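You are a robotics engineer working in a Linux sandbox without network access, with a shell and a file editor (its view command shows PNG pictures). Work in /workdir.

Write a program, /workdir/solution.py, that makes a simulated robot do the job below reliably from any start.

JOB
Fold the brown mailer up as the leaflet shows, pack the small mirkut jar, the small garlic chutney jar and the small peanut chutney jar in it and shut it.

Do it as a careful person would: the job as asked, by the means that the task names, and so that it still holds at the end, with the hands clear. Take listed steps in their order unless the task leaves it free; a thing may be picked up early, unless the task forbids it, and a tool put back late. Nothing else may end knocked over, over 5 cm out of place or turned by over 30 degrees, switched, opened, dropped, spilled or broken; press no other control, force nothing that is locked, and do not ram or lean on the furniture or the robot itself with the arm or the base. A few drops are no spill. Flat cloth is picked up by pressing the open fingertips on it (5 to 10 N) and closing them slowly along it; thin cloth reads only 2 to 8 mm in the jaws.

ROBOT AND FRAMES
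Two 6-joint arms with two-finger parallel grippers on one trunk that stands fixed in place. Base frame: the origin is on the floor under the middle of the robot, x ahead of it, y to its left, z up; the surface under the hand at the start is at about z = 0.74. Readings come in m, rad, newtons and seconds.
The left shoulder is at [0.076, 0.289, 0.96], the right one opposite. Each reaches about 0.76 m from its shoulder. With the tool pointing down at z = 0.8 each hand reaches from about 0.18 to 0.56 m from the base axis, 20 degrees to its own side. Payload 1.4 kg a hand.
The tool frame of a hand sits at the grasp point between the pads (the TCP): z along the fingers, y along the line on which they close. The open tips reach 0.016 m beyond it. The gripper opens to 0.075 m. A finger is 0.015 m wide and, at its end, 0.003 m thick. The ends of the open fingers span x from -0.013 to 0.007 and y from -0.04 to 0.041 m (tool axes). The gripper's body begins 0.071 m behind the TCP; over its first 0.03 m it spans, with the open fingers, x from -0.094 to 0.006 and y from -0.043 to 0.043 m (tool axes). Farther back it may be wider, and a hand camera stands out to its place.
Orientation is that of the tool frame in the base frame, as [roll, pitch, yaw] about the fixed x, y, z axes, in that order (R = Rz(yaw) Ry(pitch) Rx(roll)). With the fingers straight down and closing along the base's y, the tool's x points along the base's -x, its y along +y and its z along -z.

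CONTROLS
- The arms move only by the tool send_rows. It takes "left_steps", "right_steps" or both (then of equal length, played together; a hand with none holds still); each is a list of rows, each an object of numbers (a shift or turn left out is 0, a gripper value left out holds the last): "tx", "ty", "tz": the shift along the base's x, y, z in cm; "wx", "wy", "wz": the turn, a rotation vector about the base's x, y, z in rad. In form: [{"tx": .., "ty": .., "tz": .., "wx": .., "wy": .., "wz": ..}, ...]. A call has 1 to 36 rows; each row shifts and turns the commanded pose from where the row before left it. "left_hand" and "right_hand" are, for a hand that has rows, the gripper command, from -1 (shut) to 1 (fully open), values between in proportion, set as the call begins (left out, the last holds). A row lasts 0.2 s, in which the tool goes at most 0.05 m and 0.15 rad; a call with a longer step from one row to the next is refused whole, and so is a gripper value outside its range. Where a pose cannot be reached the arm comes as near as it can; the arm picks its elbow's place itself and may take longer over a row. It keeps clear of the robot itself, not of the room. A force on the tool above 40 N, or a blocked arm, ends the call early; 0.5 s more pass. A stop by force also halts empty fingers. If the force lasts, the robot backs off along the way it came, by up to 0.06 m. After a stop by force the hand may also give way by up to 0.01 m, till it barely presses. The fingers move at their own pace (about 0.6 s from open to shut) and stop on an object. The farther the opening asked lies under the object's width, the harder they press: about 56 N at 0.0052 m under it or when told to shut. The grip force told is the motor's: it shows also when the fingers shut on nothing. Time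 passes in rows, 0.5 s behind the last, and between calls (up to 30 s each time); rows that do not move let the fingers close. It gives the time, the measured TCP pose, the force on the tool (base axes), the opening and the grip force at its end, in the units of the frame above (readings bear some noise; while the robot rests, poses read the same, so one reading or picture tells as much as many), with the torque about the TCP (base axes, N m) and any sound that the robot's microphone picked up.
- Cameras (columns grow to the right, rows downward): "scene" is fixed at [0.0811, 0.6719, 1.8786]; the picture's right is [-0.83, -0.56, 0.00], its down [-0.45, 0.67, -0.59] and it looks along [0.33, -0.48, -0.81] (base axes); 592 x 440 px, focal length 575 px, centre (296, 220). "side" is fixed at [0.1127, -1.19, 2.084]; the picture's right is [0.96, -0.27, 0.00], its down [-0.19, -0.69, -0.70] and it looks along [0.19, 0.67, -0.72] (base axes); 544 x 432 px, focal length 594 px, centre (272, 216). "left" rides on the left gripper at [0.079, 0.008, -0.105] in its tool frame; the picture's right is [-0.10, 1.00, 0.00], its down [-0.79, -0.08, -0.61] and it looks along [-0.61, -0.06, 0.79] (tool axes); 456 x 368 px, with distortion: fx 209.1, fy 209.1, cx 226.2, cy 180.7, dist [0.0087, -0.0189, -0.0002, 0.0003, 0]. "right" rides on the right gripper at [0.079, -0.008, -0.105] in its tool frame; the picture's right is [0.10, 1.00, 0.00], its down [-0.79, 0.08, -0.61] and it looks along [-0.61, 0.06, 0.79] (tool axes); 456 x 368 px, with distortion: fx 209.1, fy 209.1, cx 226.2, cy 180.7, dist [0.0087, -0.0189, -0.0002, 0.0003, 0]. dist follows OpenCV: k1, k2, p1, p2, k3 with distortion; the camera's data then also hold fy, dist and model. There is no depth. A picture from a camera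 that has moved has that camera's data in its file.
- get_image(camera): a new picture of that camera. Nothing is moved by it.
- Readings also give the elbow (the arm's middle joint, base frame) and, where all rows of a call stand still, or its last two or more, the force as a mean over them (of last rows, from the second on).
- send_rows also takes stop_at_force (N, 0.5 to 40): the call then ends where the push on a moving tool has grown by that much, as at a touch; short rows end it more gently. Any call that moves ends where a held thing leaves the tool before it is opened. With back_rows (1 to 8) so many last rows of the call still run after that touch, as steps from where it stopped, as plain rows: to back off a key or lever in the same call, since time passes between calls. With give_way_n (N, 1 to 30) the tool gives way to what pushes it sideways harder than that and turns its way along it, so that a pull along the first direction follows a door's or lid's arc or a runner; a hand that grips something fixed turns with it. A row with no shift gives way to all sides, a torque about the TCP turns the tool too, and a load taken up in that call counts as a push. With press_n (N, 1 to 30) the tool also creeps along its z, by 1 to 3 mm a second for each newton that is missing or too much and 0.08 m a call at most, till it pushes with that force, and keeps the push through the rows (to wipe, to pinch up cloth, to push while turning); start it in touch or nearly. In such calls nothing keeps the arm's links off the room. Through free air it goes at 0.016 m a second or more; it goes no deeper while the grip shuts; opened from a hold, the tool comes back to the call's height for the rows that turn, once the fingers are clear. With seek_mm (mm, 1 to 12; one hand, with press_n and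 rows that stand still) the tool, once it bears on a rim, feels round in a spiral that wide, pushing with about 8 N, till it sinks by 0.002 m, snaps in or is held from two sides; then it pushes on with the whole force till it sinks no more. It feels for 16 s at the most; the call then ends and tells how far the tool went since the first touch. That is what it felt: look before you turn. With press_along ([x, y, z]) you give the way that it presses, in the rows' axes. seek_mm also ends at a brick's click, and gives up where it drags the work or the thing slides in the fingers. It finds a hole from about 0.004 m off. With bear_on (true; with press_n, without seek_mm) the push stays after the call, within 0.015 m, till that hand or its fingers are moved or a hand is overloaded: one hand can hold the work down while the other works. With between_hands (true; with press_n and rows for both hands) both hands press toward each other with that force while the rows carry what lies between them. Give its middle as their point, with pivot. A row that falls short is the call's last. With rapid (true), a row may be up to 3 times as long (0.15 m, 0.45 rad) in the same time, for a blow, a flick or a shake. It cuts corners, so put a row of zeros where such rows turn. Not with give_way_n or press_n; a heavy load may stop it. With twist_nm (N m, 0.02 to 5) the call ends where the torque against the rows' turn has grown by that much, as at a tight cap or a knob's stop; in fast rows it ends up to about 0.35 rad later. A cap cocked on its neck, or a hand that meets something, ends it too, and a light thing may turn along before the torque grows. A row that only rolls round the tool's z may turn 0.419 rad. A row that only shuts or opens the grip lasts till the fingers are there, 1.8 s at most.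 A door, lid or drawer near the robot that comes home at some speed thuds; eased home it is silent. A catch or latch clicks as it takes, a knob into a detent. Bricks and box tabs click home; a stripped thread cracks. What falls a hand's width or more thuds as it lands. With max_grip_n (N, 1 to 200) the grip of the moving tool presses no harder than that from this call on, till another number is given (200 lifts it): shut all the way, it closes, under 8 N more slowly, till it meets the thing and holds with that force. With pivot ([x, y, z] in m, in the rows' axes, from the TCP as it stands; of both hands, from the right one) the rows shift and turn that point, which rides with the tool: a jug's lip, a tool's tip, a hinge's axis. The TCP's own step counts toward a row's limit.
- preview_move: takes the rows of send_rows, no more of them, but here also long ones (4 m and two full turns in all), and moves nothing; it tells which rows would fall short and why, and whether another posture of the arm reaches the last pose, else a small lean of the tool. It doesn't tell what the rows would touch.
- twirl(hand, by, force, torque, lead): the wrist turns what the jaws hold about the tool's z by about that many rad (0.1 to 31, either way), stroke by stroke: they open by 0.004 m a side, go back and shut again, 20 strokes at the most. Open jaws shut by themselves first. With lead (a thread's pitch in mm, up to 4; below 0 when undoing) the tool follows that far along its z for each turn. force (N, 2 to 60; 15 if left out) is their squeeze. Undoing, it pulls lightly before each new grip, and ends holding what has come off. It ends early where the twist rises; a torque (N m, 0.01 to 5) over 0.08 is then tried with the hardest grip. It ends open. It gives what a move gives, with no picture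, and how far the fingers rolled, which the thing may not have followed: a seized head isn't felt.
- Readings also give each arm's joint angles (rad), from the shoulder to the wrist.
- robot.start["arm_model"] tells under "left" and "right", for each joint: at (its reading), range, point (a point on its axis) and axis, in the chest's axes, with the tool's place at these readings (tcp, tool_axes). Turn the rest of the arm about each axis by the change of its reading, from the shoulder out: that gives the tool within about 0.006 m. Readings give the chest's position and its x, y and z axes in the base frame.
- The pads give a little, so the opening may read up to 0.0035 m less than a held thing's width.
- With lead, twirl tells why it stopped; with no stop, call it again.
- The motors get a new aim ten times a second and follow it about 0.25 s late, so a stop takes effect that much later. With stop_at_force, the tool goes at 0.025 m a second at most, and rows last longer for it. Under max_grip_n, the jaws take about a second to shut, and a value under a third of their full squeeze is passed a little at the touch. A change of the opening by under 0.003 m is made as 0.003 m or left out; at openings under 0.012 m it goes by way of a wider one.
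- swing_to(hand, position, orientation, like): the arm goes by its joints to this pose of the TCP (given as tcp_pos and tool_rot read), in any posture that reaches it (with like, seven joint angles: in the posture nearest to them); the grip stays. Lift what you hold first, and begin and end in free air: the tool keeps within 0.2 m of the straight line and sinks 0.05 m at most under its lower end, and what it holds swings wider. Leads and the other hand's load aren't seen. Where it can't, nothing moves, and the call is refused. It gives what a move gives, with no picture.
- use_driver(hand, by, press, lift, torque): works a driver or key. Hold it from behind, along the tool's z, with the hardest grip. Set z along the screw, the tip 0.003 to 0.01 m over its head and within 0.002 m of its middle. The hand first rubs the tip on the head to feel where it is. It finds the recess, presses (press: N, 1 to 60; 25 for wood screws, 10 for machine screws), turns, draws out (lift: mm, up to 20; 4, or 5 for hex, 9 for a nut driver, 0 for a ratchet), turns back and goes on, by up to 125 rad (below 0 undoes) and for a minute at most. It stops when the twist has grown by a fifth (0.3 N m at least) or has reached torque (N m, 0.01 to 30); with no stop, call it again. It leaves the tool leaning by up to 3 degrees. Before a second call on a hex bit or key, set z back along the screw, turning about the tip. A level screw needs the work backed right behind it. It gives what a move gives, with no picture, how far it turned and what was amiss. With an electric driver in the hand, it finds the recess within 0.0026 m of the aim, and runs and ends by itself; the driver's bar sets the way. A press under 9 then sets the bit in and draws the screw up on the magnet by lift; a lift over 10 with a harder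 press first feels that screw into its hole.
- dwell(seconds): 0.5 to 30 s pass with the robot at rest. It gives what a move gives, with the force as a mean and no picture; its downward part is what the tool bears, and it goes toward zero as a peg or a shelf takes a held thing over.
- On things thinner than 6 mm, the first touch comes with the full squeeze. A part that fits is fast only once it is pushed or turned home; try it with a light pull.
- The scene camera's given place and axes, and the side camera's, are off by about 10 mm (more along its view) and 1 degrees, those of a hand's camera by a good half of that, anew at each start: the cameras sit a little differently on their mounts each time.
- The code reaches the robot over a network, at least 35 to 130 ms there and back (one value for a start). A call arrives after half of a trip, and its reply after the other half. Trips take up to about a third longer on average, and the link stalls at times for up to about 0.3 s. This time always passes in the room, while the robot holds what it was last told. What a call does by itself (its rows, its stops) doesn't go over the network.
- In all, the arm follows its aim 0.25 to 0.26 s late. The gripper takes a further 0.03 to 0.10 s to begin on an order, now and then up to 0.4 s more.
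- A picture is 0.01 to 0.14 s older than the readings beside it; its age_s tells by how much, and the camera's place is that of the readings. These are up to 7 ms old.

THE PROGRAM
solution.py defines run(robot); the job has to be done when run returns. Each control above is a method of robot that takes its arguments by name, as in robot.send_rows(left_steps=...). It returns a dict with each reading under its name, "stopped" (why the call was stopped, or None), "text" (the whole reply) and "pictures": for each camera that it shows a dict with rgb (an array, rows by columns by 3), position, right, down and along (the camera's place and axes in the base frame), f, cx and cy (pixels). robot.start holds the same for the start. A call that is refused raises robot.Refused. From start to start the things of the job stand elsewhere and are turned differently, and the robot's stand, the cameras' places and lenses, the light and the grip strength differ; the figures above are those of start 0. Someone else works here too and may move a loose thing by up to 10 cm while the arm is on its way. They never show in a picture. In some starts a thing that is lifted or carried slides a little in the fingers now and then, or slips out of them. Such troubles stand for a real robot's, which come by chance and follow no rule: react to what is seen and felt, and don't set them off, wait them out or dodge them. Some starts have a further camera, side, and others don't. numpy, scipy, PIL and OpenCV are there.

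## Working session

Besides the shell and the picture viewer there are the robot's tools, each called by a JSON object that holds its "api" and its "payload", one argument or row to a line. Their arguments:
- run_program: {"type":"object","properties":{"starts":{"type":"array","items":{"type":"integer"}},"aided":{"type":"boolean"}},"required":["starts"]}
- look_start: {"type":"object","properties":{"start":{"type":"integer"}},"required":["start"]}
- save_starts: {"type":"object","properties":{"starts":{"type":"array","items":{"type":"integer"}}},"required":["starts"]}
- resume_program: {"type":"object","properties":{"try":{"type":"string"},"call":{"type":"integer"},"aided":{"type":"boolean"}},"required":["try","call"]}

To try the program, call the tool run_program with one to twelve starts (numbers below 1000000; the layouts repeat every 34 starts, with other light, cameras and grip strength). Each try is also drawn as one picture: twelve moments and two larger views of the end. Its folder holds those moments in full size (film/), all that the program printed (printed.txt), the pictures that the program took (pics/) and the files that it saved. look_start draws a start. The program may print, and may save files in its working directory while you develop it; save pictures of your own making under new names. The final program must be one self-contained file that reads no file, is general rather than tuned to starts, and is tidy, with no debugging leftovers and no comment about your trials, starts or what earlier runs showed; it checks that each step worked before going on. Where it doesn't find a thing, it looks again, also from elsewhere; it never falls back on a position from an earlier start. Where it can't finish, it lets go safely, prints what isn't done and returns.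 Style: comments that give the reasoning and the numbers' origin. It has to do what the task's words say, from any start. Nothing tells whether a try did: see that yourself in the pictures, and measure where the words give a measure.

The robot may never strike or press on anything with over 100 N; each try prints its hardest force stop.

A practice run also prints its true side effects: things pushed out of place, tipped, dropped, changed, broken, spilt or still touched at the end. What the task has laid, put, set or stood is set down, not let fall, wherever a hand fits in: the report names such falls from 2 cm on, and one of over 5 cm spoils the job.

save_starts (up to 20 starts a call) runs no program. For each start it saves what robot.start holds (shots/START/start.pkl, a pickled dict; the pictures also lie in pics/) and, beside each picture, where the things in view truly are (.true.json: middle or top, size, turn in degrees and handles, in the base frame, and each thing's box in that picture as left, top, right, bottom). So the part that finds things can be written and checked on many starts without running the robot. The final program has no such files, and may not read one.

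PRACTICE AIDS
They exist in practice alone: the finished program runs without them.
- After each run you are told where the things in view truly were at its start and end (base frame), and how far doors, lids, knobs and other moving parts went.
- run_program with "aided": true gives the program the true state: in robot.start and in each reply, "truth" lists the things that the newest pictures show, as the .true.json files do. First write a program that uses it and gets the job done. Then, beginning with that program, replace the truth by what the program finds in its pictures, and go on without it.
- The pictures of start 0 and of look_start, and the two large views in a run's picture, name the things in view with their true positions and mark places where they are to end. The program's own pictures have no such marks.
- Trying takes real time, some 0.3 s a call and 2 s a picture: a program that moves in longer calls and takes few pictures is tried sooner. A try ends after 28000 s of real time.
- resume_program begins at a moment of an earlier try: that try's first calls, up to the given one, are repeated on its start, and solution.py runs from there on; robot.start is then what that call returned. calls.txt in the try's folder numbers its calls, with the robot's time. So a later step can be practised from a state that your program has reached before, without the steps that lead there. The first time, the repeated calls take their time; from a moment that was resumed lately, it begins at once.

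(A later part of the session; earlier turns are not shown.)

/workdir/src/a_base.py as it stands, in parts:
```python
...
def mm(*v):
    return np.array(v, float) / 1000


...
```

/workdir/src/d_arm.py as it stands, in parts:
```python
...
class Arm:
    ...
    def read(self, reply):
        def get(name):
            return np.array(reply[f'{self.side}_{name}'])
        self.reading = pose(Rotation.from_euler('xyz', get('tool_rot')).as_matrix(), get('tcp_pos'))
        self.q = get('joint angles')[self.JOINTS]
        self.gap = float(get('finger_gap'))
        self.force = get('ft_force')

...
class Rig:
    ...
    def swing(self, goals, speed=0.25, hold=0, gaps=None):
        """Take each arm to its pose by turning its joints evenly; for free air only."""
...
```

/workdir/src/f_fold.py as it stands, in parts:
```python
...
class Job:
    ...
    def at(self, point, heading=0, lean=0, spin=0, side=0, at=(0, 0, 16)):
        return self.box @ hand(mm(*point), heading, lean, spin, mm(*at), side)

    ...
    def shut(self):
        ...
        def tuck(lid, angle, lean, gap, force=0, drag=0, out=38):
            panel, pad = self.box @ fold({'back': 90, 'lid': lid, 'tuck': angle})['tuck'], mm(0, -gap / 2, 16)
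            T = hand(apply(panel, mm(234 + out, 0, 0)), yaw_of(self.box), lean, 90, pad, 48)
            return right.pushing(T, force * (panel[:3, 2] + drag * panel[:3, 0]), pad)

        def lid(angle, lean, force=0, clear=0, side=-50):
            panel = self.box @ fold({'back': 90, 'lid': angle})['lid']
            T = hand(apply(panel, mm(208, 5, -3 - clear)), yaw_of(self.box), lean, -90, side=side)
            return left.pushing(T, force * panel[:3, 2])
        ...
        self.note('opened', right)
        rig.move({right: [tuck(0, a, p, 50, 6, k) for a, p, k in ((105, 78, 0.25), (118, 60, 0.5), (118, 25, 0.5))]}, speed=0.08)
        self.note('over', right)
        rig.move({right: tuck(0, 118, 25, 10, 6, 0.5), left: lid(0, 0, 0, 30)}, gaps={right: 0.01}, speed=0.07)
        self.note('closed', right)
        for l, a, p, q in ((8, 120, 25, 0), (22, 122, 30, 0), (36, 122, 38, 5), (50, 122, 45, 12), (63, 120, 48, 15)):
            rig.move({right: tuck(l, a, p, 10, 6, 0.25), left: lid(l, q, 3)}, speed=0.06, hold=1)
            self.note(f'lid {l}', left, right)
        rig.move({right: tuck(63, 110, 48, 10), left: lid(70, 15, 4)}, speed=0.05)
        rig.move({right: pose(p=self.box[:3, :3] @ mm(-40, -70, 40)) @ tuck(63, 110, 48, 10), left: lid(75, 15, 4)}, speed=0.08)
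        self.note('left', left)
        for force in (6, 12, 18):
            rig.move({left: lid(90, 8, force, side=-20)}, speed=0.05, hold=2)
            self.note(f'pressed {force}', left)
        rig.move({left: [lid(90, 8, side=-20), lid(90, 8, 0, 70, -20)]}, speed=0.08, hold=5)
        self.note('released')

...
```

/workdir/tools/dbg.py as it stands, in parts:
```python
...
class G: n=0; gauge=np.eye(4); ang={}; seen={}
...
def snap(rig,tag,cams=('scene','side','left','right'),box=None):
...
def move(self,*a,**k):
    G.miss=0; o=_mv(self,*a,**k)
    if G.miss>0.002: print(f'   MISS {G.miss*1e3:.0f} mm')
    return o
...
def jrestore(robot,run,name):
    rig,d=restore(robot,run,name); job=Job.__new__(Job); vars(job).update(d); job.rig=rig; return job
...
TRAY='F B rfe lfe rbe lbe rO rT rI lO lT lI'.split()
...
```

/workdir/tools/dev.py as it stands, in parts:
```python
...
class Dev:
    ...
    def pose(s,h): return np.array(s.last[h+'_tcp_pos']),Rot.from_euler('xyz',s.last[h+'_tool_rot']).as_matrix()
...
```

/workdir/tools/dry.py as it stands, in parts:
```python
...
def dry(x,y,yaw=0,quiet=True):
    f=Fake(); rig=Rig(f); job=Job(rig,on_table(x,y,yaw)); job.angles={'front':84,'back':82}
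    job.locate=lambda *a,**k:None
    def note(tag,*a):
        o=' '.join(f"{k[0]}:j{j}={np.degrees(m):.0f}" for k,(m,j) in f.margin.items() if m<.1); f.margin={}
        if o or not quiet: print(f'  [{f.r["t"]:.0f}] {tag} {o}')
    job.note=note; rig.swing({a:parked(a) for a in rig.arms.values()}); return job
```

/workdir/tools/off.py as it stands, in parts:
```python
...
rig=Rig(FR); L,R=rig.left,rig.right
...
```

```bash
cd /workdir; cat tools/dbg.py tools/dry.py tools/off.py tools/mk.sh tools/sheet.py tools/touch.py tools/lib.py; ls runs | tail -12; ls cache; tail -30 solution.py
```

```text
# ---------------------------------------------------------------- DEV ONLY
import pickle, os, time
np.set_printoptions(precision=1,suppress=True,linewidth=200)
SH={'front wall':'F','back wall':'B','right front ear':'rfe','left front ear':'lfe','right back ear':'rbe','left back ear':'lbe','right outer wall':'rO','right wall top':'rT','right inner wall':'rI','left outer wall':'lO','left wall top':'lT','left inner wall':'lI','lid':'L','right lid wing':'rW','left lid wing':'lW','tuck flap':'T'}
LONG={'F':'front','B':'back','rfe':'right front ear','lfe':'left front ear','rbe':'right back ear','lbe':'left back ear','rO':'right outer','rT':'right rim','rI':'right inner','lO':'left outer','lT':'left rim','lI':'left inner','L':'lid','rW':'right wing','lW':'left wing','T':'tuck'}
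class G: n=0; gauge=np.eye(4); ang={}; seen={}
_take=Rig.take
def take(self,reply):
    _take(self,reply)
    for t in reply.get('truth',[]): G.seen[t['name']]=t
    extra={k:v for k,v in reply.items() if not any(k.endswith(e) for e in ('stopped','so far','text','_pos','_rot','force','moment','_gap','angles','elbow','z of','position','axes','truth','pictures','arm_model')) and k!='t'}
    if extra: print('   extra',extra)
    if reply.get('stopped'): print('   STOP',reply['stopped'])
Rig.take=take
def truth(rig): return {t['name']:t for t in rig.reply.get('truth',[])}
def true_box(rig):
    m=truth(rig).get('brown mailer') or G.seen['brown mailer']; return G.gauge@on_table(*m['centre'][:2],m['yaw']+90)
def true_angles(rig): return {LONG[v]:G.seen['brown mailer '+k]['now'] for k,v in SH.items() if 'brown mailer '+k in G.seen}
def say(rig,tag='',*arms,box=None):
    T=truth(rig); o=f"[{rig.reply['t']:.0f}] {tag}: "
    if 'brown mailer' in T: m=T['brown mailer']; o+=f"({m['centre'][0]*1e3:.0f},{m['centre'][1]*1e3:.0f},{m['centre'][2]*1e3-741:.0f}) y{m['yaw']+90:.0f} t{m['tilt']} "
    o+=' '.join(f"{v}{'=' if 'brown mailer '+k in T else '~'}{G.seen['brown mailer '+k]['now']:.0f}" for k,v in SH.items() if 'brown mailer '+k in G.seen and abs(G.seen['brown mailer '+k]['now'])>1.5 and v not in getattr(G,'hide',()))
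    for a in arms:
        b=true_box(rig) if box is None else box; e=offset(a.aim,a.tool); Rb=b[:3,:3]
        o+=f"\n    {a.side[0]} tip{apply(inverse(b)@a.tool,[0,0,TIP])*1e3} lag{e[:3]@Rb*1e3}{np.degrees(e[3:]@Rb)} F{a.force@Rb} g{a.gap*1e3:.1f}"
    print(o)
def snap(rig,tag,cams=('scene','side','left','right'),box=None):
    out={};Ts={}
    for c in cams:
        if c not in rig.fixed and c not in rig.arms: continue
        r=rig.robot.get_image(camera=c); out[c]=r['pictures'][c]; Ts[c]=rig.fixed[c] if c in rig.fixed else rig.arms[c].tool@rig.arms[c].mount
        if 'truth' in r:
            rig.reply['truth']=r['truth']
            for t in r['truth']: G.seen[t['name']]=t
    d=dict(pics=out,Ts=Ts,last={k:v for k,v in rig.reply.items() if k!='pictures'},tools={s:(a.tool,a.gap) for s,a in rig.arms.items()},gauge=G.gauge,ang=true_angles(rig))
    if box is not None: d['centre']=box[:3,3]+[0,0,.04]; d['box']=box
    elif G.seen: d['box']=true_box(rig)
    pickle.dump(d,open(f'snap_{G.n:02d}_{tag.replace(" ","_")}.pkl','wb')); G.n+=1
def startno(): return os.getcwd().split('start')[-1].split('_')[0]
def setup(robot):
    "calibrated rig, cached per start"
    robot=Counted(robot); rig=Rig(robot); rig.take(robot.start); f=f'/workdir/cache/cal{startno()}.pkl'
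    if os.path.exists(f):
        box,rig.fixed,c=pickle.load(open(f,'rb'))
        for s,a in rig.arms.items(): a.errors,a.mount,a.sightings=c[s]
    else:
        box=calibrate(rig); data=(box,rig.fixed,{s:(a.errors,a.mount,a.sightings) for s,a in rig.arms.items()})
        pickle.dump(data,open('cal.pkl','wb'))
        try: pickle.dump(data,open(f,'wb'))
        except OSError as e: print(e)
        for a in rig.arms.values(): print(a.side,len(a.sightings),np.degrees(a.errors[:6]),a.errors[6:9]*1e3,np.degrees(a.errors[9:]))
    if 'truth' in robot.start:
        m=[t for t in robot.start['truth'] if t['name']=='brown mailer'][0]; G.gauge=box@inverse(on_table(*m['centre'][:2],m['yaw']+90))
    return rig,box

_cf=Arm.command_for
def command_for(self,T,q):
    o=_cf(self,T,q); G.miss=max(getattr(G,'miss',0),o[2]); return o
Arm.command_for=command_for
_mv=Rig.move
def move(self,*a,**k):
    G.miss=0; o=_mv(self,*a,**k)
    if G.miss>0.002: print(f'   MISS {G.miss*1e3:.0f} mm')
    return o
Rig.move=move


# ---- collision cloud of a hand (tool frame) and arm
from scipy.spatial import cKDTree, ConvexHull
def _hull(P,step=.006):
    P=np.array(P,float)/1e3; out=[]
    for s in ConvexHull(P).simplices:
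        a,b,c=P[s]; n=int(max(np.linalg.norm(b-a),np.linalg.norm(c-a),np.linalg.norm(c-b))/step)+1
        out+=[a+(b-a)*i/n+(c-a)*j/n for i in range(n+1) for j in range(n+1-i)]
    return np.unique(np.round(np.array(out)/.002),axis=0)*.002
_F=_hull([(x,y,z) for x0,x1,t,z in((-6,7,2.7,16),(-25,7,7.4,-11),(-41,7,17,-34),(-55,7,21,-46),(-94,7,23,-64)) for x in(x0,x1) for y in(0,t)])
_c=[(np.cos(a),np.sin(a)) for a in np.arange(0,6.28,.524)]
_B=np.vstack([_hull([(x,y,z) for x in(-94,6) for y in(-45,45) for z in(-68,-101)]),_hull([(-44+34*c,34*s,z) for c,s in _c for z in(-101,-200)]),
   _hull([(x,y,z) for x in(72,98) for y in(-20,20) for z in(-97,-124)]),_hull([(x,y,z) for x in(0,80) for y in(-6,6) for z in(-110,-124)])])
def cloud(arm,T,gap,q=None):
    P=apply(T,np.vstack([_B,_F+[0,gap/2,0],(_F+[0,gap/2,0])*[1,-1,1]]))
    if q is not None:
        _,pv,ax=arm.chain(q); j4=apply(T,mm(-44,0,-166)); ex=[]
        for a,b,r in((pv[2],pv[3],.035),(pv[3],j4,.042)):
            u=unit(np.cross(b-a,[.3,.5,.8])); v=np.cross(unit(b-a),u)
            ex+=[a+(b-a)*t+r*(c*u+s*v) for t in np.linspace(-.1,1.1,16) for c,s in _c]
        out=-np.cross(ax[3],unit(j4-pv[3])); v=np.cross(out,ax[3])
        ex+=[j4+out*t+r*(c*ax[3]+s*v) for t,r in((.03,.038),(.045,.038),(.06,.038),(.075,.038),(.088,.038),(.1,.034),(.103,.018)) for c,s in _c]
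        P=np.vstack([P,ex])
    return P
def deck(P): return np.maximum(P[:,0]-.15,P[:,2]-.845).min()
def clear(A,B): return cKDTree(A).query(B,distance_upper_bound=.2)[0].min()
_play=Rig.play
def play(self,plans,gaps,options):
    t0=time.process_time(); n=len(next(iter(plans.values()))); worst=(1,0); low=dk=1
    if getattr(G,'check',True):
      for i in sorted(set(list(range(n-1,0,-4)))):
        C=[]
        for a in (self.left,self.right):
            c,q=plans[a][i] if a in plans else (a.command,a.command_q); C.append(cloud(a,c,gaps.get(a,a.gap),q))
            T=a.true(c,q); T[2,3]+=max(0,TABLE-apply(T,[0,0,TIP])[2]); low=min(low,apply(T,_B)[:,2].min()-TABLE)
        dk=min(dk,deck(C[0]),deck(C[1]))
        worst=min(worst,(clear(C[0][::3],C[1][::3]),i))
      if worst[0]<.008: print(f'   CLOSE hands {worst[0]*1e3:.0f} mm at row {worst[1]}/{n}')
      if dk<.01: print(f'   DECK {dk*1e3:.0f} mm')
      if low<.012: print(f'   LOW body {low*1e3:.0f} mm')
    o=_play(self,plans,gaps,options)
    G.log=getattr(G,'log',[])+[(a.side,a.command_q,a.q,a.force,np.array(self.reply[a.side+'_moment'])) for a in plans]; pickle.dump(G.log,open('log.pkl','wb'))
    return o
Rig.play=play

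# ---- checkpoints: mark(job,'name') saves; resume('RUN','name') restores when run through resume_program
class Counted:
    def __init__(s,r,n=0): s._r=r; G.calls=n; s.start=r.start; s.Refused=r.Refused
    def __getattr__(s,k):
        f=getattr(s._r,k)
        def g(*a,**kw): G.calls+=1; return f(*a,**kw)
        return g
def mark(rig,name,*state):
    d={k:v for k,v in vars(rig).items() if k not in('robot','arms','left','right')}
    pickle.dump((d,{s:vars(a) for s,a in rig.arms.items()},state,G.calls,G.gauge,G.seen),open(f'mark_{name}.pkl','wb')); print(f'== {name} call {G.calls}')
def restore(robot,run,name):
    import glob
    d,arms,state,n,G.gauge,G.seen=pickle.load(open(glob.glob(f'/workdir/runs/{run}_*/mark_{name}.pkl')[0],'rb'))
    rig=Rig.__new__(Rig); vars(rig).update(d); rig.arms={s:Arm.__new__(Arm) for s in arms}
    for s in arms: vars(rig.arms[s]).update(arms[s])
    for a in rig.arms.values(): a.trim=getattr(a,'trim',np.zeros(6)); a.limits[2,0]=.35
    rig.left,rig.right=rig.arms.values(); rig.robot=Counted(robot,n)
    if 'truth' in robot.start: rig.reply['truth']=robot.start['truth']
    return (rig,*state)
up=lambda T,z: pose(p=z*Z/1e3)@T
cs=lambda a:(np.cos(np.radians(a)),np.sin(np.radians(a)))

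def _locate(self):
    self.box=true_box(self.rig); self.angles=true_angles(self.rig)
Job.locate=_locate
Job.note=lambda self,tag,*arms: say(self.rig,tag,*arms,box=self.box)
def jmark(job,name): mark(job.rig,name,{k:v for k,v in vars(job).items() if k!='rig'})
def jrestore(robot,run,name):
    rig,d=restore(robot,run,name); job=Job.__new__(Job); vars(job).update(d); job.rig=rig; return job
def ang(rig,*k): a=true_angles(rig); return ' '.join(f"{n}={a[LONG[n]]:.1f}" for n in k if LONG[n] in a)

def _find_jar(self,name):
    t=G.seen[f'small {name} jar']; return apply(G.gauge,np.array(t['centre'])-[0,0,.022])
Job.find_jar=_find_jar
def jars(job):
    b=inverse(true_box(job.rig))@G.gauge
    print('   jars',[(apply(b,t['centre'])*1e3,t.get('tilt')) for k,t in G.seen.items() if k.endswith(' jar') and 'small' in k])

TRAY='F B rfe lfe rbe lbe rO rT rI lO lT lI'.split()
def sync(rig):
    "after a replay: provoke a stop so that command = measured pose"
    for k in range(6):
        r=rig.robot.send_rows(left_steps=[{'tz':.4}]*3,right_steps=[{'tz':.4,'tx':.1}]*3,stop_at_force=.5); rig.take(r)
        if r['stopped']: break
    for a in rig.arms.values(): a.resync()
"kinematic dry run: job=dry(x,y,yaw); then call steps. Reports MISS/CLOSE/DECK/LOW and joint margins"
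exec(open('/workdir/tools/off.py').read())
import os; os.makedirs('/tmp/dry',exist_ok=True); os.chdir('/tmp/dry')
class Fake:
    Refused=RuntimeError
    def __init__(s): s.start=FR.start; s.r={k:v for k,v in s.start.items() if k not in('pictures','arm_model')}; s.r['stopped']=None; s.k=Rig(FR); s.margin={}
    def send_rows(s,**kw):
        s.r=dict(s.r); s.r.pop('heard',None)
        for sd,a in s.k.arms.items():
            for st in kw.get(sd+'_steps',[]):
                d=np.array([st[k] for k in('tx','ty','tz','wx','wy','wz')])/[100,100,100,1,1,1]
                assert np.linalg.norm(d[:3])<=.0501 and np.linalg.norm(d[3:])<=.1501,d
                a.command=nudged(a.command,d); a.command_q,m=a.solve(a.command,a.command_q)
                g=np.minimum(a.command_q-a.limits[:,0],a.limits[:,1]-a.command_q); s.margin[sd]=min(s.margin.get(sd,(9,0)),(g.min(),g.argmin()+1))
            s.r[sd+'_tcp_pos']=a.command[:3,3]; s.r[sd+'_tool_rot']=Rotation.from_matrix(a.command[:3,:3]).as_euler('xyz'); s.r[sd+'_joint angles']=np.insert(a.command_q,2,0)
            if sd+'_hand' in kw: s.r[sd+'_finger_gap']=max(getattr(s,'held',.003),(kw[sd+'_hand']+1)/2*MAX_GAP)
        s.r['t']+=.5+.2*max(len(kw.get(k,[])) for k in('left_steps','right_steps')); return s.r
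    def dwell(s,seconds): s.r=dict(s.r,t=s.r['t']+seconds); return s.r
def dry(x,y,yaw=0,quiet=True):
    f=Fake(); rig=Rig(f); job=Job(rig,on_table(x,y,yaw)); job.angles={'front':84,'back':82}
    job.locate=lambda *a,**k:None
    def note(tag,*a):
        o=' '.join(f"{k[0]}:j{j}={np.degrees(m):.0f}" for k,(m,j) in f.margin.items() if m<.1); f.margin={}
        if o or not quiet: print(f'  [{f.r["t"]:.0f}] {tag} {o}')
    job.note=note; rig.swing({a:parked(a) for a in rig.arms.values()}); return job
exec(open('/workdir/tools/lib.py').read()); exec(open('/workdir/tools/dbg.py').read())
class FR: start=shot(0)[0]
rig=Rig(FR); L,R=rig.left,rig.right
BOXES=[on_table(*b) for b in((.39,.12,0),(.43,.12,0),(.39,.18,0))]
def chk(tag,gl=0,gr=0,fl=None,fr=None,**P):
    o=tag+': '
    for b in BOXES:
        C=[];C0=[]
        for k,T in P.items():
            a=L if k=='l' else R; f=fl if k=='l' else fr; W=b@T if f is None else a.pushing(b@T,f); q,m=a.posture(W); mg=np.minimum(q-a.limits[:,0],a.limits[:,1]-q); 
            o+=f"{k}:"+(f"MISS{m*1e3:.0f}" if m>1e-3 else f"j{mg.argmin()+1}={np.degrees(mg.min()):.0f}")+' '; C.append(cloud(a,W,gl if k=='l' else gr,q)); C0.append(cloud(a,b@T,gl if k=='l' else gr,a.posture(b@T)[0]))
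        dk=min(map(deck,C))
        if dk<.02: o+=f'DECK{dk*1e3:.0f} '
        if len(C)==2: o+=f"d{clear(*C)*1e3:.0f}/{clear(*C0)*1e3:.0f} "
        o+='| '
    print(o,'low',[int(apply(T,_B)[:,2].min()*1e3) for T in P.values()])
def h(p,*a,**k): return hand(mm(*p),*a,**k)
def _fill(p):
    o=(p.outline[:,:2]*1e3).astype('f'); lo,hi=o.min(0),o.max(0)
    g=[(x,y) for x in np.arange(lo[0],hi[0],5) for y in np.arange(lo[1],hi[1],5) if cv2.pointPolygonTest(o,(float(x),float(y)),False)>=0]
    g+=[tuple(a+(b-a)*t) for a,b in zip(o,np.roll(o,-1,0)) for t in np.linspace(0,1,max(2,int(np.linalg.norm(b-a)/4)))]
    return np.array([mm(x,y,1.5) for x,y in g])
FILL={n:_fill(p) for n,p in PANELS.items()}; ABBR={v:k for k,v in LONG.items()}; ABBR['bottom']='base'
_chk=chk
def chk(tag,gl=0,gr=0,fl=None,fr=None,A=None,near=10,**P):
    _chk(tag,gl,gr,fl,fr,**P)
    if A is None: return
    fr_=fold({LONG[k]:v for k,v in A.items()}); b=BOXES[0]; o=''
    for k,T in P.items():
        a=L if k=='l' else R; C=apply(inverse(b),cloud(a,b@T,gl if k=='l' else gr,a.posture(b@T)[0])); nb,nf=len(_B),2*len(_F)
        for part,Q in (('body',C[:nb]),('finger',C[nb:nb+nf]),('arm',C[nb+nf:])):
            t=cKDTree(Q)
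            for n,F in FILL.items():
                W=apply(fr_[n],F); d,i=t.query(W,distance_upper_bound=near/1e3); j=d.argmin()
                if d[j]<1: o+=f" {k}.{part}-{ABBR[n]}:{d[j]*1e3:.0f}"+(f"@{apply(inverse(T),Q[i[j]])[2]*1e3-16:.0f}" if part=='finger' else '')
    print('      card',o)

def path(tag,way,side,gap=0,other=None,near=12,n=4,boxes=None,og=0):
    "way: [(T, angles dict)], in box frame"
    a,o=(L,R) if side=='l' else (R,L); best={}; out=tag+': '
    pts=[(blend(A,B,t),{k:(1-t)*aa.get(k,0)+t*ab.get(k,0) for k in {*aa,*ab}},i+t) for i,((A,aa),(B,ab)) in enumerate(zip(way,way[1:])) for t in np.arange(n)/n]+[(*way[-1],len(way)-1)]
    for bi,b in enumerate(boxes or BOXES):
        q=a.posture(b@pts[0][0])[0]; mg=(9,0,0); miss=0; dk=hh=1; low=1
        CO=cloud(o,b@other,og,o.posture(b@other)[0])[::2] if other is not None else None
        for T,A,t in pts:
            _,q,m=a.command_for(b@T,q); miss=max(miss,m); g=np.minimum(q-a.limits[:,0],a.limits[:,1]-q); mg=min(mg,(g.min(),g.argmin()+1,t))
            C=cloud(a,b@T,gap,q); dk=min(dk,deck(C)); low=min(low,C[:len(_B),2].min()-TABLE)
            if CO is not None: hh=min(hh,clear(CO,C[::3]))
            if bi: continue
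            fr=fold({LONG[k]:v for k,v in A.items()}); C=apply(inverse(b),C); nb,nf=len(_B),2*len(_F)
            for part,Q in (('body',C[:nb]),('fing',C[nb:nb+nf]),('arm',C[nb+nf:])):
                tr=cKDTree(Q)
                for nm,F in FILL.items():
                    d,i=tr.query(apply(fr[nm],F),distance_upper_bound=near/1e3); j=d.argmin()
                    if d[j]<1: best.setdefault(f'{part}-{ABBR[nm]}',[]).append((round(d[j]*1e3),t))
        out+=(f'MISS{miss*1e3:.0f} ' if miss>1e-3 else '')+f'j{mg[1]}={np.degrees(mg[0]):.0f}@{mg[2]} '+(f'DECK{dk*1e3:.0f} ' if dk<.025 else '')+(f'hands{hh*1e3:.0f} ' if hh<.1 else '')+'| '
    print(out+f'low {low*1e3:.0f}\n     '+'  '.join(f'{k}:{min(v)[0]}@{min(v)[1]}({v[0][1]}-{v[-1][1]})' for k,v in best.items()))
#!/bin/bash
cd /workdir; cat src/*.py tools/dbg.py - > solution.py; python3 -m py_compile solution.py
"sheet.py RUN cams [idx range] : contact sheet of snaps -> v/s.png ; cam may be 'scene:zoom' (crop about box)"
import sys,glob,pickle,cv2,numpy as np
run=sorted(glob.glob(f'/workdir/runs/{sys.argv[1]}*'))[-1] if sys.argv[1]!='last' else sorted(glob.glob('/workdir/runs/*'))[-1]
cams=sys.argv[2].split(','); fs=sorted(glob.glob(run+'/snap_*.pkl'))
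if len(sys.argv)>3 and sys.argv[3]!='all': fs=[fs[i] for i in eval('np.r_['+sys.argv[3]+']') if i<len(fs)]
cols=int(sys.argv[4]) if len(sys.argv)>4 else 4
W=int(sys.argv[5]) if len(sys.argv)>5 else 400
H=int(W*0.8); tiles=[]; c0=np.array([.4,.1,.77])
for f in fs:
    d=pickle.load(open(f,'rb'))
    for t in d['last'].get('truth',[]):
        if t['name']=='brown mailer': c0=np.array(t['centre'])+[0,0,.04]
    if 'centre' in d: c0=d['centre']
    for c in cams:
        if c not in d['pics']: continue
        p=d['pics'][c]; im=p['rgb'][:,:,::-1]
        if c in('scene','side'):
            v=c0-p['position']; z=v@p['along']; u=p['cx']+p['f']*(v@p['right'])/z; w=p['cy']+p['f']*(v@p['down'])/z
            k=W/(p['f']*0.52/z); im=cv2.warpAffine(np.ascontiguousarray(im),np.array([[k,0,W/2-k*u],[0,k,H/2-k*w]]),(W,H),flags=cv2.INTER_CUBIC)
        else: im=cv2.resize(im[::-1,::-1],(W,H),interpolation=cv2.INTER_CUBIC)
        im=np.ascontiguousarray(im); cv2.putText(im,f.split('snap_')[1][:-4]+' '+c,(3,13),0,0.45,(0,255,255),1,cv2.LINE_AA); tiles.append(im)
while len(tiles)%cols: tiles.append(np.zeros_like(tiles[0]))
cv2.imwrite('/workdir/v/s.png',np.vstack([np.hstack(tiles[i:i+cols]) for i in range(0,len(tiles),cols)]))
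"touch.py RUN idx : what is near what in a snap"
import sys,glob
exec(open('/workdir/tools/off.py').read())
run=sorted(glob.glob(f'/workdir/runs/{sys.argv[1]}*'))[-1] if sys.argv[1]!='last' else sorted(glob.glob('/workdir/runs/*'))[-1]
fs=sorted(glob.glob(run+'/snap_*.pkl'))
for i in eval('np.r_['+sys.argv[2]+']'):
    d=pickle.load(open(fs[i],'rb')); m=[t for t in d['last']['truth'] if t['name']=='brown mailer']
    b=d['gauge']@on_table(*m[0]['centre'][:2],m[0]['yaw']+90) if m else d['box']; fr=fold(d['ang']); o=fs[i].split('snap_')[1]
    for a in (L,R):
        T,g=d['tools'][a.side]; C=apply(inverse(b),cloud(a,T,g,a.posture(T)[0])); nb,nf=len(_B),2*len(_F)
        for part,Q in (('body',C[:nb]),('finger',C[nb:nb+nf]),('arm',C[nb+nf:])):
            t=cKDTree(Q)
            for n,F in FILL.items():
                W=apply(fr[n],F); dd,ii=t.query(W,distance_upper_bound=float(sys.argv[3])/1e3 if len(sys.argv)>3 else .012); j=dd.argmin()
                if dd[j]<1: o+=f"\n  {a.side[0]}.{part}-{ABBR[n]}:{dd[j]*1e3:.0f} card{F[j][:2]*1e3} tool{apply(inverse(T)@b,Q[ii[j]])*1e3}"
    print(o)
import glob,pickle,json,sys
exec(''.join(open(f).read() for f in sorted(glob.glob('/workdir/src/*.py'))))
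np.set_printoptions(precision=3,suppress=True,linewidth=200)
def shot(n):
    s=pickle.load(open(f'/workdir/shots/{n}/start.pkl','rb')); T={}
    for f in glob.glob(f'/workdir/shots/{n}/pics/*.true.json')+glob.glob(f'/workdir/shots/{n}/*.true.json'):
        j=json.load(open(f)); j=j if isinstance(j,list) else j.get('things',j)
        for t in j: T[t['name']]=t
    return s,T
047_start0
048_start0
049_start0
050_start0
051_start0
052_start0
053_start0
054_start0
055_start0
056_start0
057_start0
058_start0
cal0.pkl
exp030.py
exp034.py
exp036.py
exp037.py
exp038.py
exp039.py
probe.pkl
    return (rig,*state)
up=lambda T,z: pose(p=z*Z/1e3)@T
cs=lambda a:(np.cos(np.radians(a)),np.sin(np.radians(a)))

def _locate(self):
    self.box=true_box(self.rig); self.angles=true_angles(self.rig)
Job.locate=_locate
Job.note=lambda self,tag,*arms: say(self.rig,tag,*arms,box=self.box)
def jmark(job,name): mark(job.rig,name,{k:v for k,v in vars(job).items() if k!='rig'})
def jrestore(robot,run,name):
    rig,d=restore(robot,run,name); job=Job.__new__(Job); vars(job).update(d); job.rig=rig; return job
def ang(rig,*k): a=true_angles(rig); return ' '.join(f"{n}={a[LONG[n]]:.1f}" for n in k if LONG[n] in a)

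def _find_jar(self,name):
    t=G.seen[f'small {name} jar']; return apply(G.gauge,np.array(t['centre'])-[0,0,.022])
Job.find_jar=_find_jar
def jars(job):
    b=inverse(true_box(job.rig))@G.gauge
    print('   jars',[(apply(b,t['centre'])*1e3,t.get('tilt')) for k,t in G.seen.items() if k.endswith(' jar') and 'small' in k])

TRAY='F B rfe lfe rbe lbe rO rT rI lO lT lI'.split()
def sync(rig):
    "after a replay: provoke a stop so that command = measured pose"
    for k in range(6):
        r=rig.robot.send_rows(left_steps=[{'tz':.4}]*3,right_steps=[{'tz':.4,'tx':.1}]*3,stop_at_force=.5); rig.take(r)
        if r['stopped']: break
    for a in rig.arms.values(): a.resync()
def run(robot):
    job=jrestore(robot,'057','free'); rig=job.rig; L,R=rig.left,rig.right; G.hide=TRAY[1:]
    job.shut(); snap(rig,'end')
```

```bash
cd /workdir; cat runs/058_start0/printed.txt; ls runs/058_start0; python3 tools/sheet.py 058 scene,side,left,right all 4 400
```

```text
Traceback (most recent call last):
  File "solution.py", line 1179, in run
    job.shut(); snap(rig,'end')
    ~~~~~~~~^^
  File "solution.py", line 991, in shut
    rig.swing({right: raised(first, 60), left: raised(aside, 70)}, gaps={right: 0.04, left: 0})
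    ~~~~~~~~~^^^^^^^^^^^^^^^^^^^^^^^^^^^^^^^^^^^^^^^^^^^^^^^^^^^^^^^^^^^^^^^^^^^^^^^^^^^^^^^^^^
  File "solution.py", line 551, in swing
    raise Unfinished('a place is out of reach')
<run_path>.Unfinished: a place is out of reach
calls.txt
film
film.png
printed.txt
solution.pyTraceback (most recent call last):
  File "/workdir/tools/sheet.py", line 23, in <module>
    cv2.imwrite('/workdir/v/s.png',np.vstack([np.hstack(tiles[i:i+cols]) for i in range(0,len(tiles),cols)]))
                                   ~~~~~~~~~^^^^^^^^^^^^^^^^^^^^^^^^^^^^^^^^^^^^^^^^^^^^^^^^^^^^^^^^^^^^^^^^
    return _nx.concatenate(arrs, 0, dtype=dtype, casting=casting)
           ~~~~~~~~~~~~~~~^^^^^^^^^^^^^^^^^^^^^^^^^^^^^^^^^^^^^^^
ValueError: need at least one array to concatenate
```

View /workdir/v/s.png

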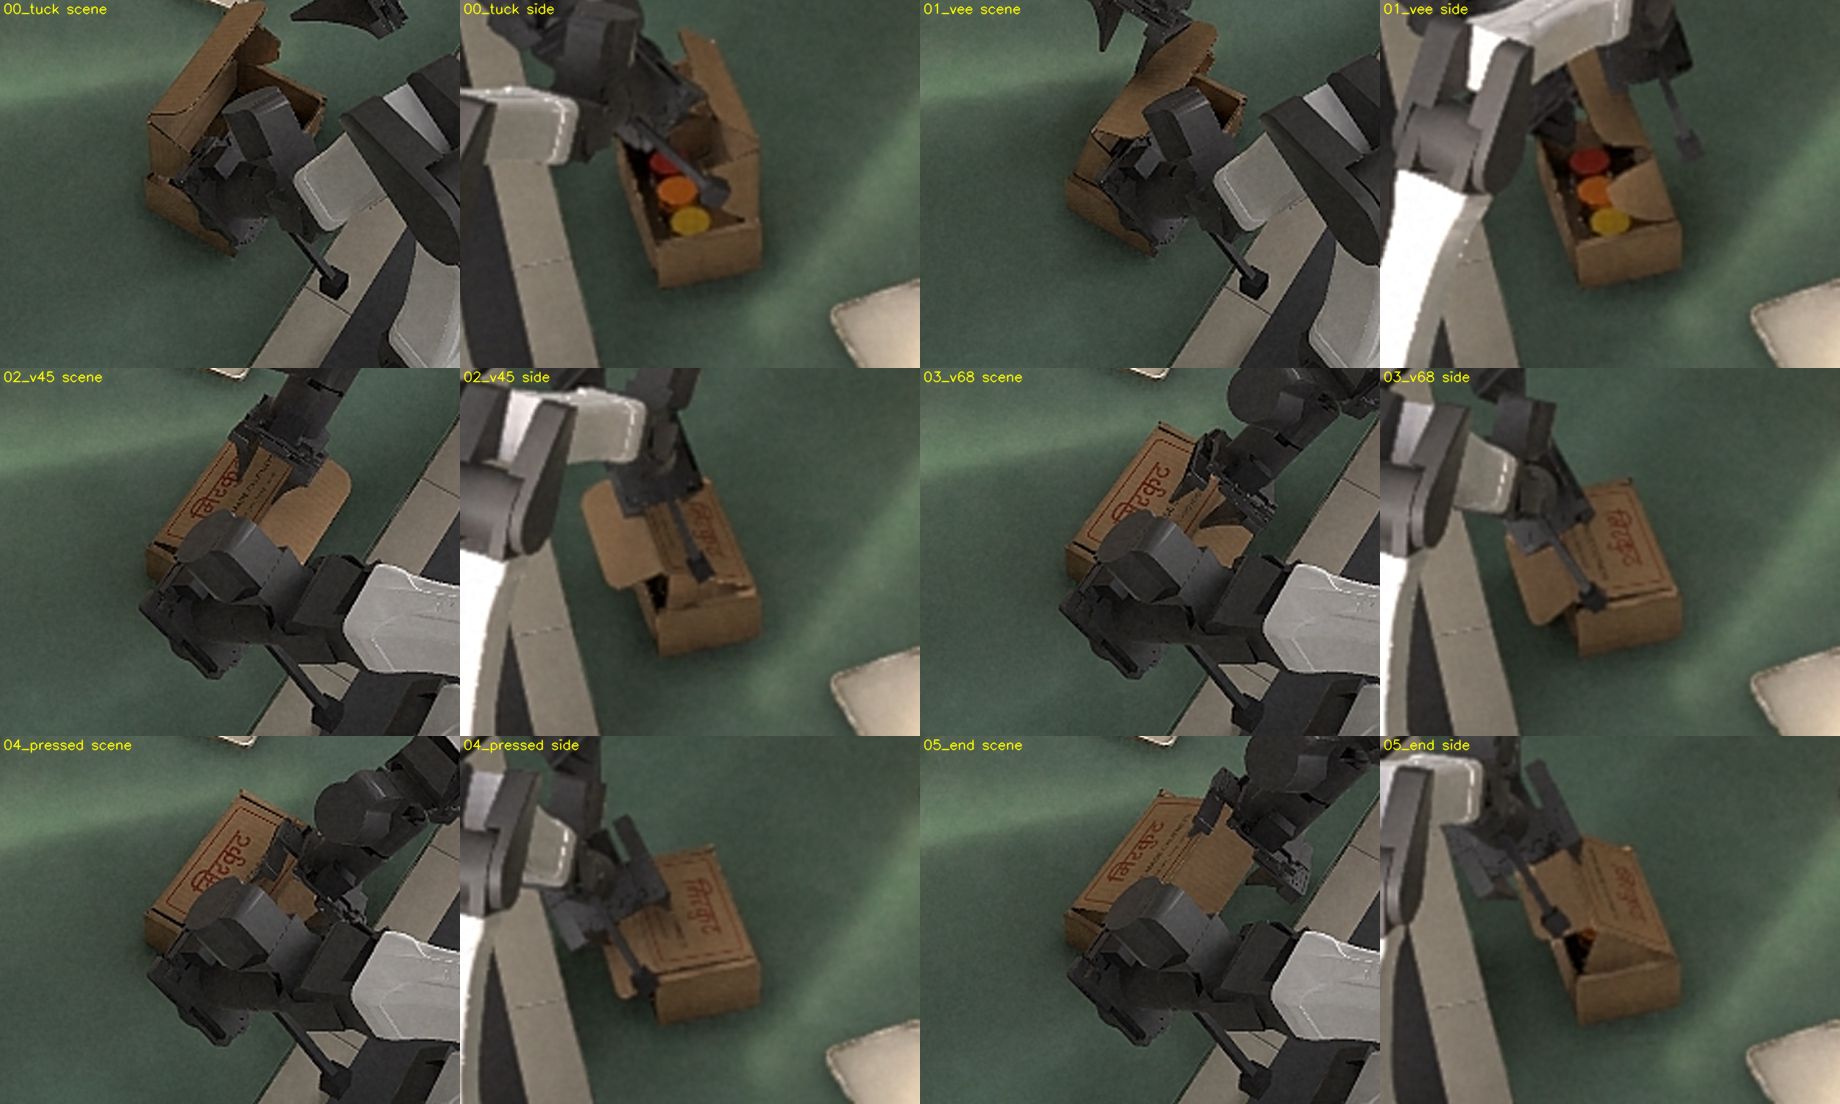

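```bash
cd /workdir; cat runs/057_start0/printed.txt | cut -c1-220; sed -n '/def shut/,/def note/p' runs/057_start0/solution.py
```

```text
   extra {'stopped in row 1 (left hand)': "the force on the tool changed by as much as was asked; the commanded pose now lies on the row's line, as far along as the tool got"}
   STOP stopped in row 1 (left hand): the force on the tool changed by as much as was asked; the commanded pose now lies on the row's line, as far along as the tool got
== free call 190
[459] tuck gripped: (402,123,0) y2 t0 F~89 rW=91 lW=102
    r tip[ 57.1 -14.4 226.6] lag[-0.5 -0.4 -9.4][-0.8  1.  -0.4] F[-0.5  0.1  0.5] g2.1
[463] twisted: (404,125,2) y1 t2 F=89 rW=91 lW=102 T=87
    r tip[ 17.7 -16.4 184.4] lag[ -4.5  -6.6 -44.7][-5.8  5.6 -0.7] F[-0.6 -1.   4.2] g2.1
[465] opened: (405,125,0) y1 t0 F=89 L=3 rW=91 lW=102 T=98
    r tip[ 11.3 -17.5 150. ] lag[ -7.7 -11.1 -54.3][-7.6  7.  -0.7] F[-1.8 -1.7  5.3] g49.8
[469] over: (405,125,4) y1 t4 F=89 rW=91 lW=102 T=115
    r tip[  7.6 -23.1 155.8] lag[ -6.7 -16.8 -38. ][-5.7  5.2 -2.3] F[-3.4 -1.7  3.4] g49.5
[470] closed: (416,122,1) y6 t0 F=89 rW=91 lW=102 T=115
    r tip[ 24.8 -24.  160.8] lag[ -3.1 -14.8 -33.3][-4.6  3.5 -2. ] F[-6.2 -6.5  3.5] g10.8
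[472] lid 5: (421,120,0) y14 t0 F=89 L=13 rW=91 lW=102 T=115
    l tip[ 43.3  51.4 149.5] lag[-19.6  -0.8  -2. ][-0.1  4.8 -0.2] F[11.9  1.2  2. ] g0.0
    r tip[  9.8 -26.  148.9] lag[  6.6  -8.4 -16.7][-2.5  0.6 -2.1] F[-0.2  0.6  3. ] g10.5
[473] lid 20: (415,121,0) y21 t0 F=89 L=19 rW=91 lW=102 T=114
    l tip[ 23.1  53.3 144. ] lag[-21.   -0.9  -3. ][-0.2  4.5 -0. ] F[3.5 1.1 1.5] g0.0
    r tip[ -0.5 -27.6 142. ] lag[  3.4  -5.1 -13.4][-2.1  0.1 -1.2] F[1.9 1.8 3. ] g10.5
[474] lid 35: (413,122,0) y26 t0 F=89 L=27 rW=91 lW=102 T=112
    l tip[  8.1  52.2 136.9] lag[-25.3   1.8  -9.2][-0.1  5.1 -0.2] F[10.2  1.9  2.5] g0.0
    r tip[-10.7 -28.9 132.5] lag[  2.4  -1.2 -12.2][-1.5  0.3 -0.8] F[-0.7 -0.8  3.8] g10.5
[475] lid 50: (407,129,0) y39 t0 F=89 L=38 rW=91 lW=102 T=111
    l tip[-12.4  53.9 120.4] lag[-20.6   1.7 -10.5][-0.3  4.5 -0.8] F[6.4 1.2 2.5] g0.0
    r tip[-17.8 -30.1 116.6] lag[ 0.1  3.1 -9.3][-1.1  0.5 -0.1] F[-0.3 -0.6  4.2] g10.5
[476] lid 62: (408,130,1) y40 t0 F=89 L=50 rW=91 lW=102 T=111
    l tip[-19.6  49.7 108.9] lag[-21.3   6.6 -13.6][0.7 4.8 0.1] F[4.8 0.1 3.1] g0.0
    r tip[-25.8 -27.8  99.8] lag[ 2.1  3.3 -6.7][-0.9  0.1 -0.1] F[-4.4 -4.2  4.8] g10.5
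[478] left: (408,130,0) y41 t0 F=89 L=55 rW=91 lW=102 T=67
    l tip[-21.5  49.7 103.2] lag[-21.4   6.9 -14.9][0.9 4.6 0. ] F[ 2.2 -0.7  4.7] g0.0
[480] pressed 6: (409,130,0) y41 t0 F=89 L=56 rW=91 lW=101 T=67
    l tip[-2.8 52.  91.3] lag[-37.1   7.5 -32.7][ 1.3  9.2 -0.6] F[-1.2  2.9 12. ] g0.0
[481] pressed 12: (409,130,0) y41 t0 F=89 L=56 rW=91 lW=101 T=67
    l tip[ 0.4 55.  87.5] lag[-54.5  13.9 -42.1][ 3.2 12.7  0.4] F[-0.1  1.4 15.2] g0.0
[483] pressed 18: (409,130,0) y41 t0 F=89 L=56 rW=91 lW=101 T=67
    l tip[ 1.9 57.8 84.1] lag[-70.7  20.9 -50.7][ 4.8 16.   0.7] F[ 0.8  0.7 18.8] g0.0
[486] released: (386,119,0) y51 t0 F=89 L=32 rW=91 lW=101 T=67
    def shut(self):
        rig, left, right = self.rig, self.rig.left, self.rig.right

        def tuck(lid, angle, lean, gap, force=0, out=38):
            panel, pad = self.box @ fold({'back': 90, 'lid': lid, 'tuck': angle})['tuck'], mm(0, -gap / 2, 16)
            T = hand(apply(panel, mm(234 + out, -15, 0)), yaw_of(self.box), lean, 90, pad, 47)
            return right.pushing(T, force * panel[:3, 2], pad)

        def lid(angle, lean, force=0, clear=0):
            panel = self.box @ fold({'back': 90, 'lid': angle})['lid']
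            T = hand(apply(panel, mm(208, 50, -3 - clear)), yaw_of(self.box), lean, -90, side=-32)
            return left.pushing(T, force * panel[:3, 2])
        first = tuck(0, 0, 0, 3)
        rig.swing({right: raised(first, 60), left: raised(lid(0, 0, 0, 25), 110)}, gaps={right: 0.04, left: 0})
        rig.move({right: raised(first, 35)})
        rig.settle(right)
        rig.move({right: first}, speed=0.08)
        rig.grip({right: 0}, max_grip_n=45, hold=6)
        self.note('tuck gripped', right)
        rig.move({right: [self.push(right, tuck(0, a, a, 3), (0, 0, -4)) for a in (5, 30, 60, 85)]}, speed=0.08, hold=3)
        self.note('twisted', right)
        rig.move({right: tuck(0, 85, 83, 50, 6)}, gaps={right: 0.05}, speed=0.06, hold=1)
        self.note('opened', right)
        rig.move({right: [tuck(0, a, p, 50, 6) for a, p in ((105, 78), (122, 60), (122, 25))], left: lid(0, 0, 0, 25)}, speed=0.08)
        self.note('over', right)
        rig.move({right: tuck(0, 122, 25, 10, 6)}, gaps={right: 0.01}, speed=0.05)
        self.note('closed', right)
        for l, a, p, q in ((5, 122, 25, 0), (20, 122, 30, 0), (35, 122, 38, 5), (50, 120, 45, 12), (62, 116, 48, 15)):
            rig.move({right: tuck(l, a, p, 10, 5), left: lid(l, q, 4)}, speed=0.06)
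            self.note(f'lid {l}', left, right)
        rig.move({right: pose(p=self.box[:3, :3] @ mm(-40, -30, 25)) @ tuck(62, 116, 48, 10), left: lid(68, 15, 4)}, speed=0.08)
        self.note('left', left)
        for force in (6, 12, 18):
            rig.move({left: lid(90, 8, force)}, speed=0.05, hold=2)
            self.note(f'pressed {force}', left)
        rig.move({left: [lid(90, 8), lid(90, 8, 0, 70)]}, speed=0.08, hold=5)
        self.note('released')

    def note(self, tag):
```

```bash
cd /workdir; python3 - <<'E'
import re
s=open('src/f_fold.py').read()
old=s[s.index("        rig.move({right: tuck(63, 110, 48, 10), left: lid(70, 15, 4)}"):s.index("        self.note('left', left)")]
new="""        rig.move({right: pose(p=self.box[:3, :3] @ mm(-15, -10, 0)) @ tuck(63, 110, 48, 10), left: lid(70, 15, 4)}, speed=0.05)
        self.note('in', left, right)
        rig.move({right: pose(p=self.box[:3, :3] @ mm(-40, -90, 50)) @ tuck(63, 110, 48, 10), left: lid(72, 15, 4)}, speed=0.08)
"""
s=s.replace(old,new); open('src/f_fold.py','w').write(s)
E
python3 - <<'E'
exec(open('/workdir/tools/dry.py').read())
for b in ((.402,.123),(.42,.12)):
    print(b); job=dry(*b,quiet=False); job.rig.swing({job.rig.right:job.at((-50,-190,140),0,42),job.rig.left:job.at((-20,200,150),-30,50)}); job.shut()
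E
tools/mk.sh <<'E'
def run(robot):
    job=jrestore(robot,'057','free'); rig=job.rig; L,R=rig.left,rig.right; G.hide=TRAY[1:]
    n=job.note
    def note(tag,*a):
        n(tag,*a)
        if tag in('lid 50','lid 63','in','pressed 18'): snap(rig,tag,cams=('scene','side','right'))
    job.note=note
    job.shut(); snap(rig,'end')
E
```

```text
(0.402, 0.123)
  [14] tuck gripped r:j3=1
  [18] twisted 
  [19] opened 
  [22] over 
  [24] closed 
  [26] lid 8 
  [27] lid 22 
  [28] lid 36 
  [29] lid 50 
  [30] lid 63 
  [31] in 
  [33] left 
  [35] pressed 6 
  [37] pressed 12 
  [38] pressed 18 
  [42] released 
(0.42, 0.12)
   MISS 5 mm
  [14] tuck gripped r:j3=1
  [18] twisted 
  [19] opened 
  [22] over 
  [24] closed 
  [26] lid 8 
  [27] lid 22 
  [28] lid 36 
  [29] lid 50 
  [30] lid 63 
  [31] in 
  [33] left 
  [35] pressed 6 
  [37] pressed 12 
  [38] pressed 18 
  [42] released 
```

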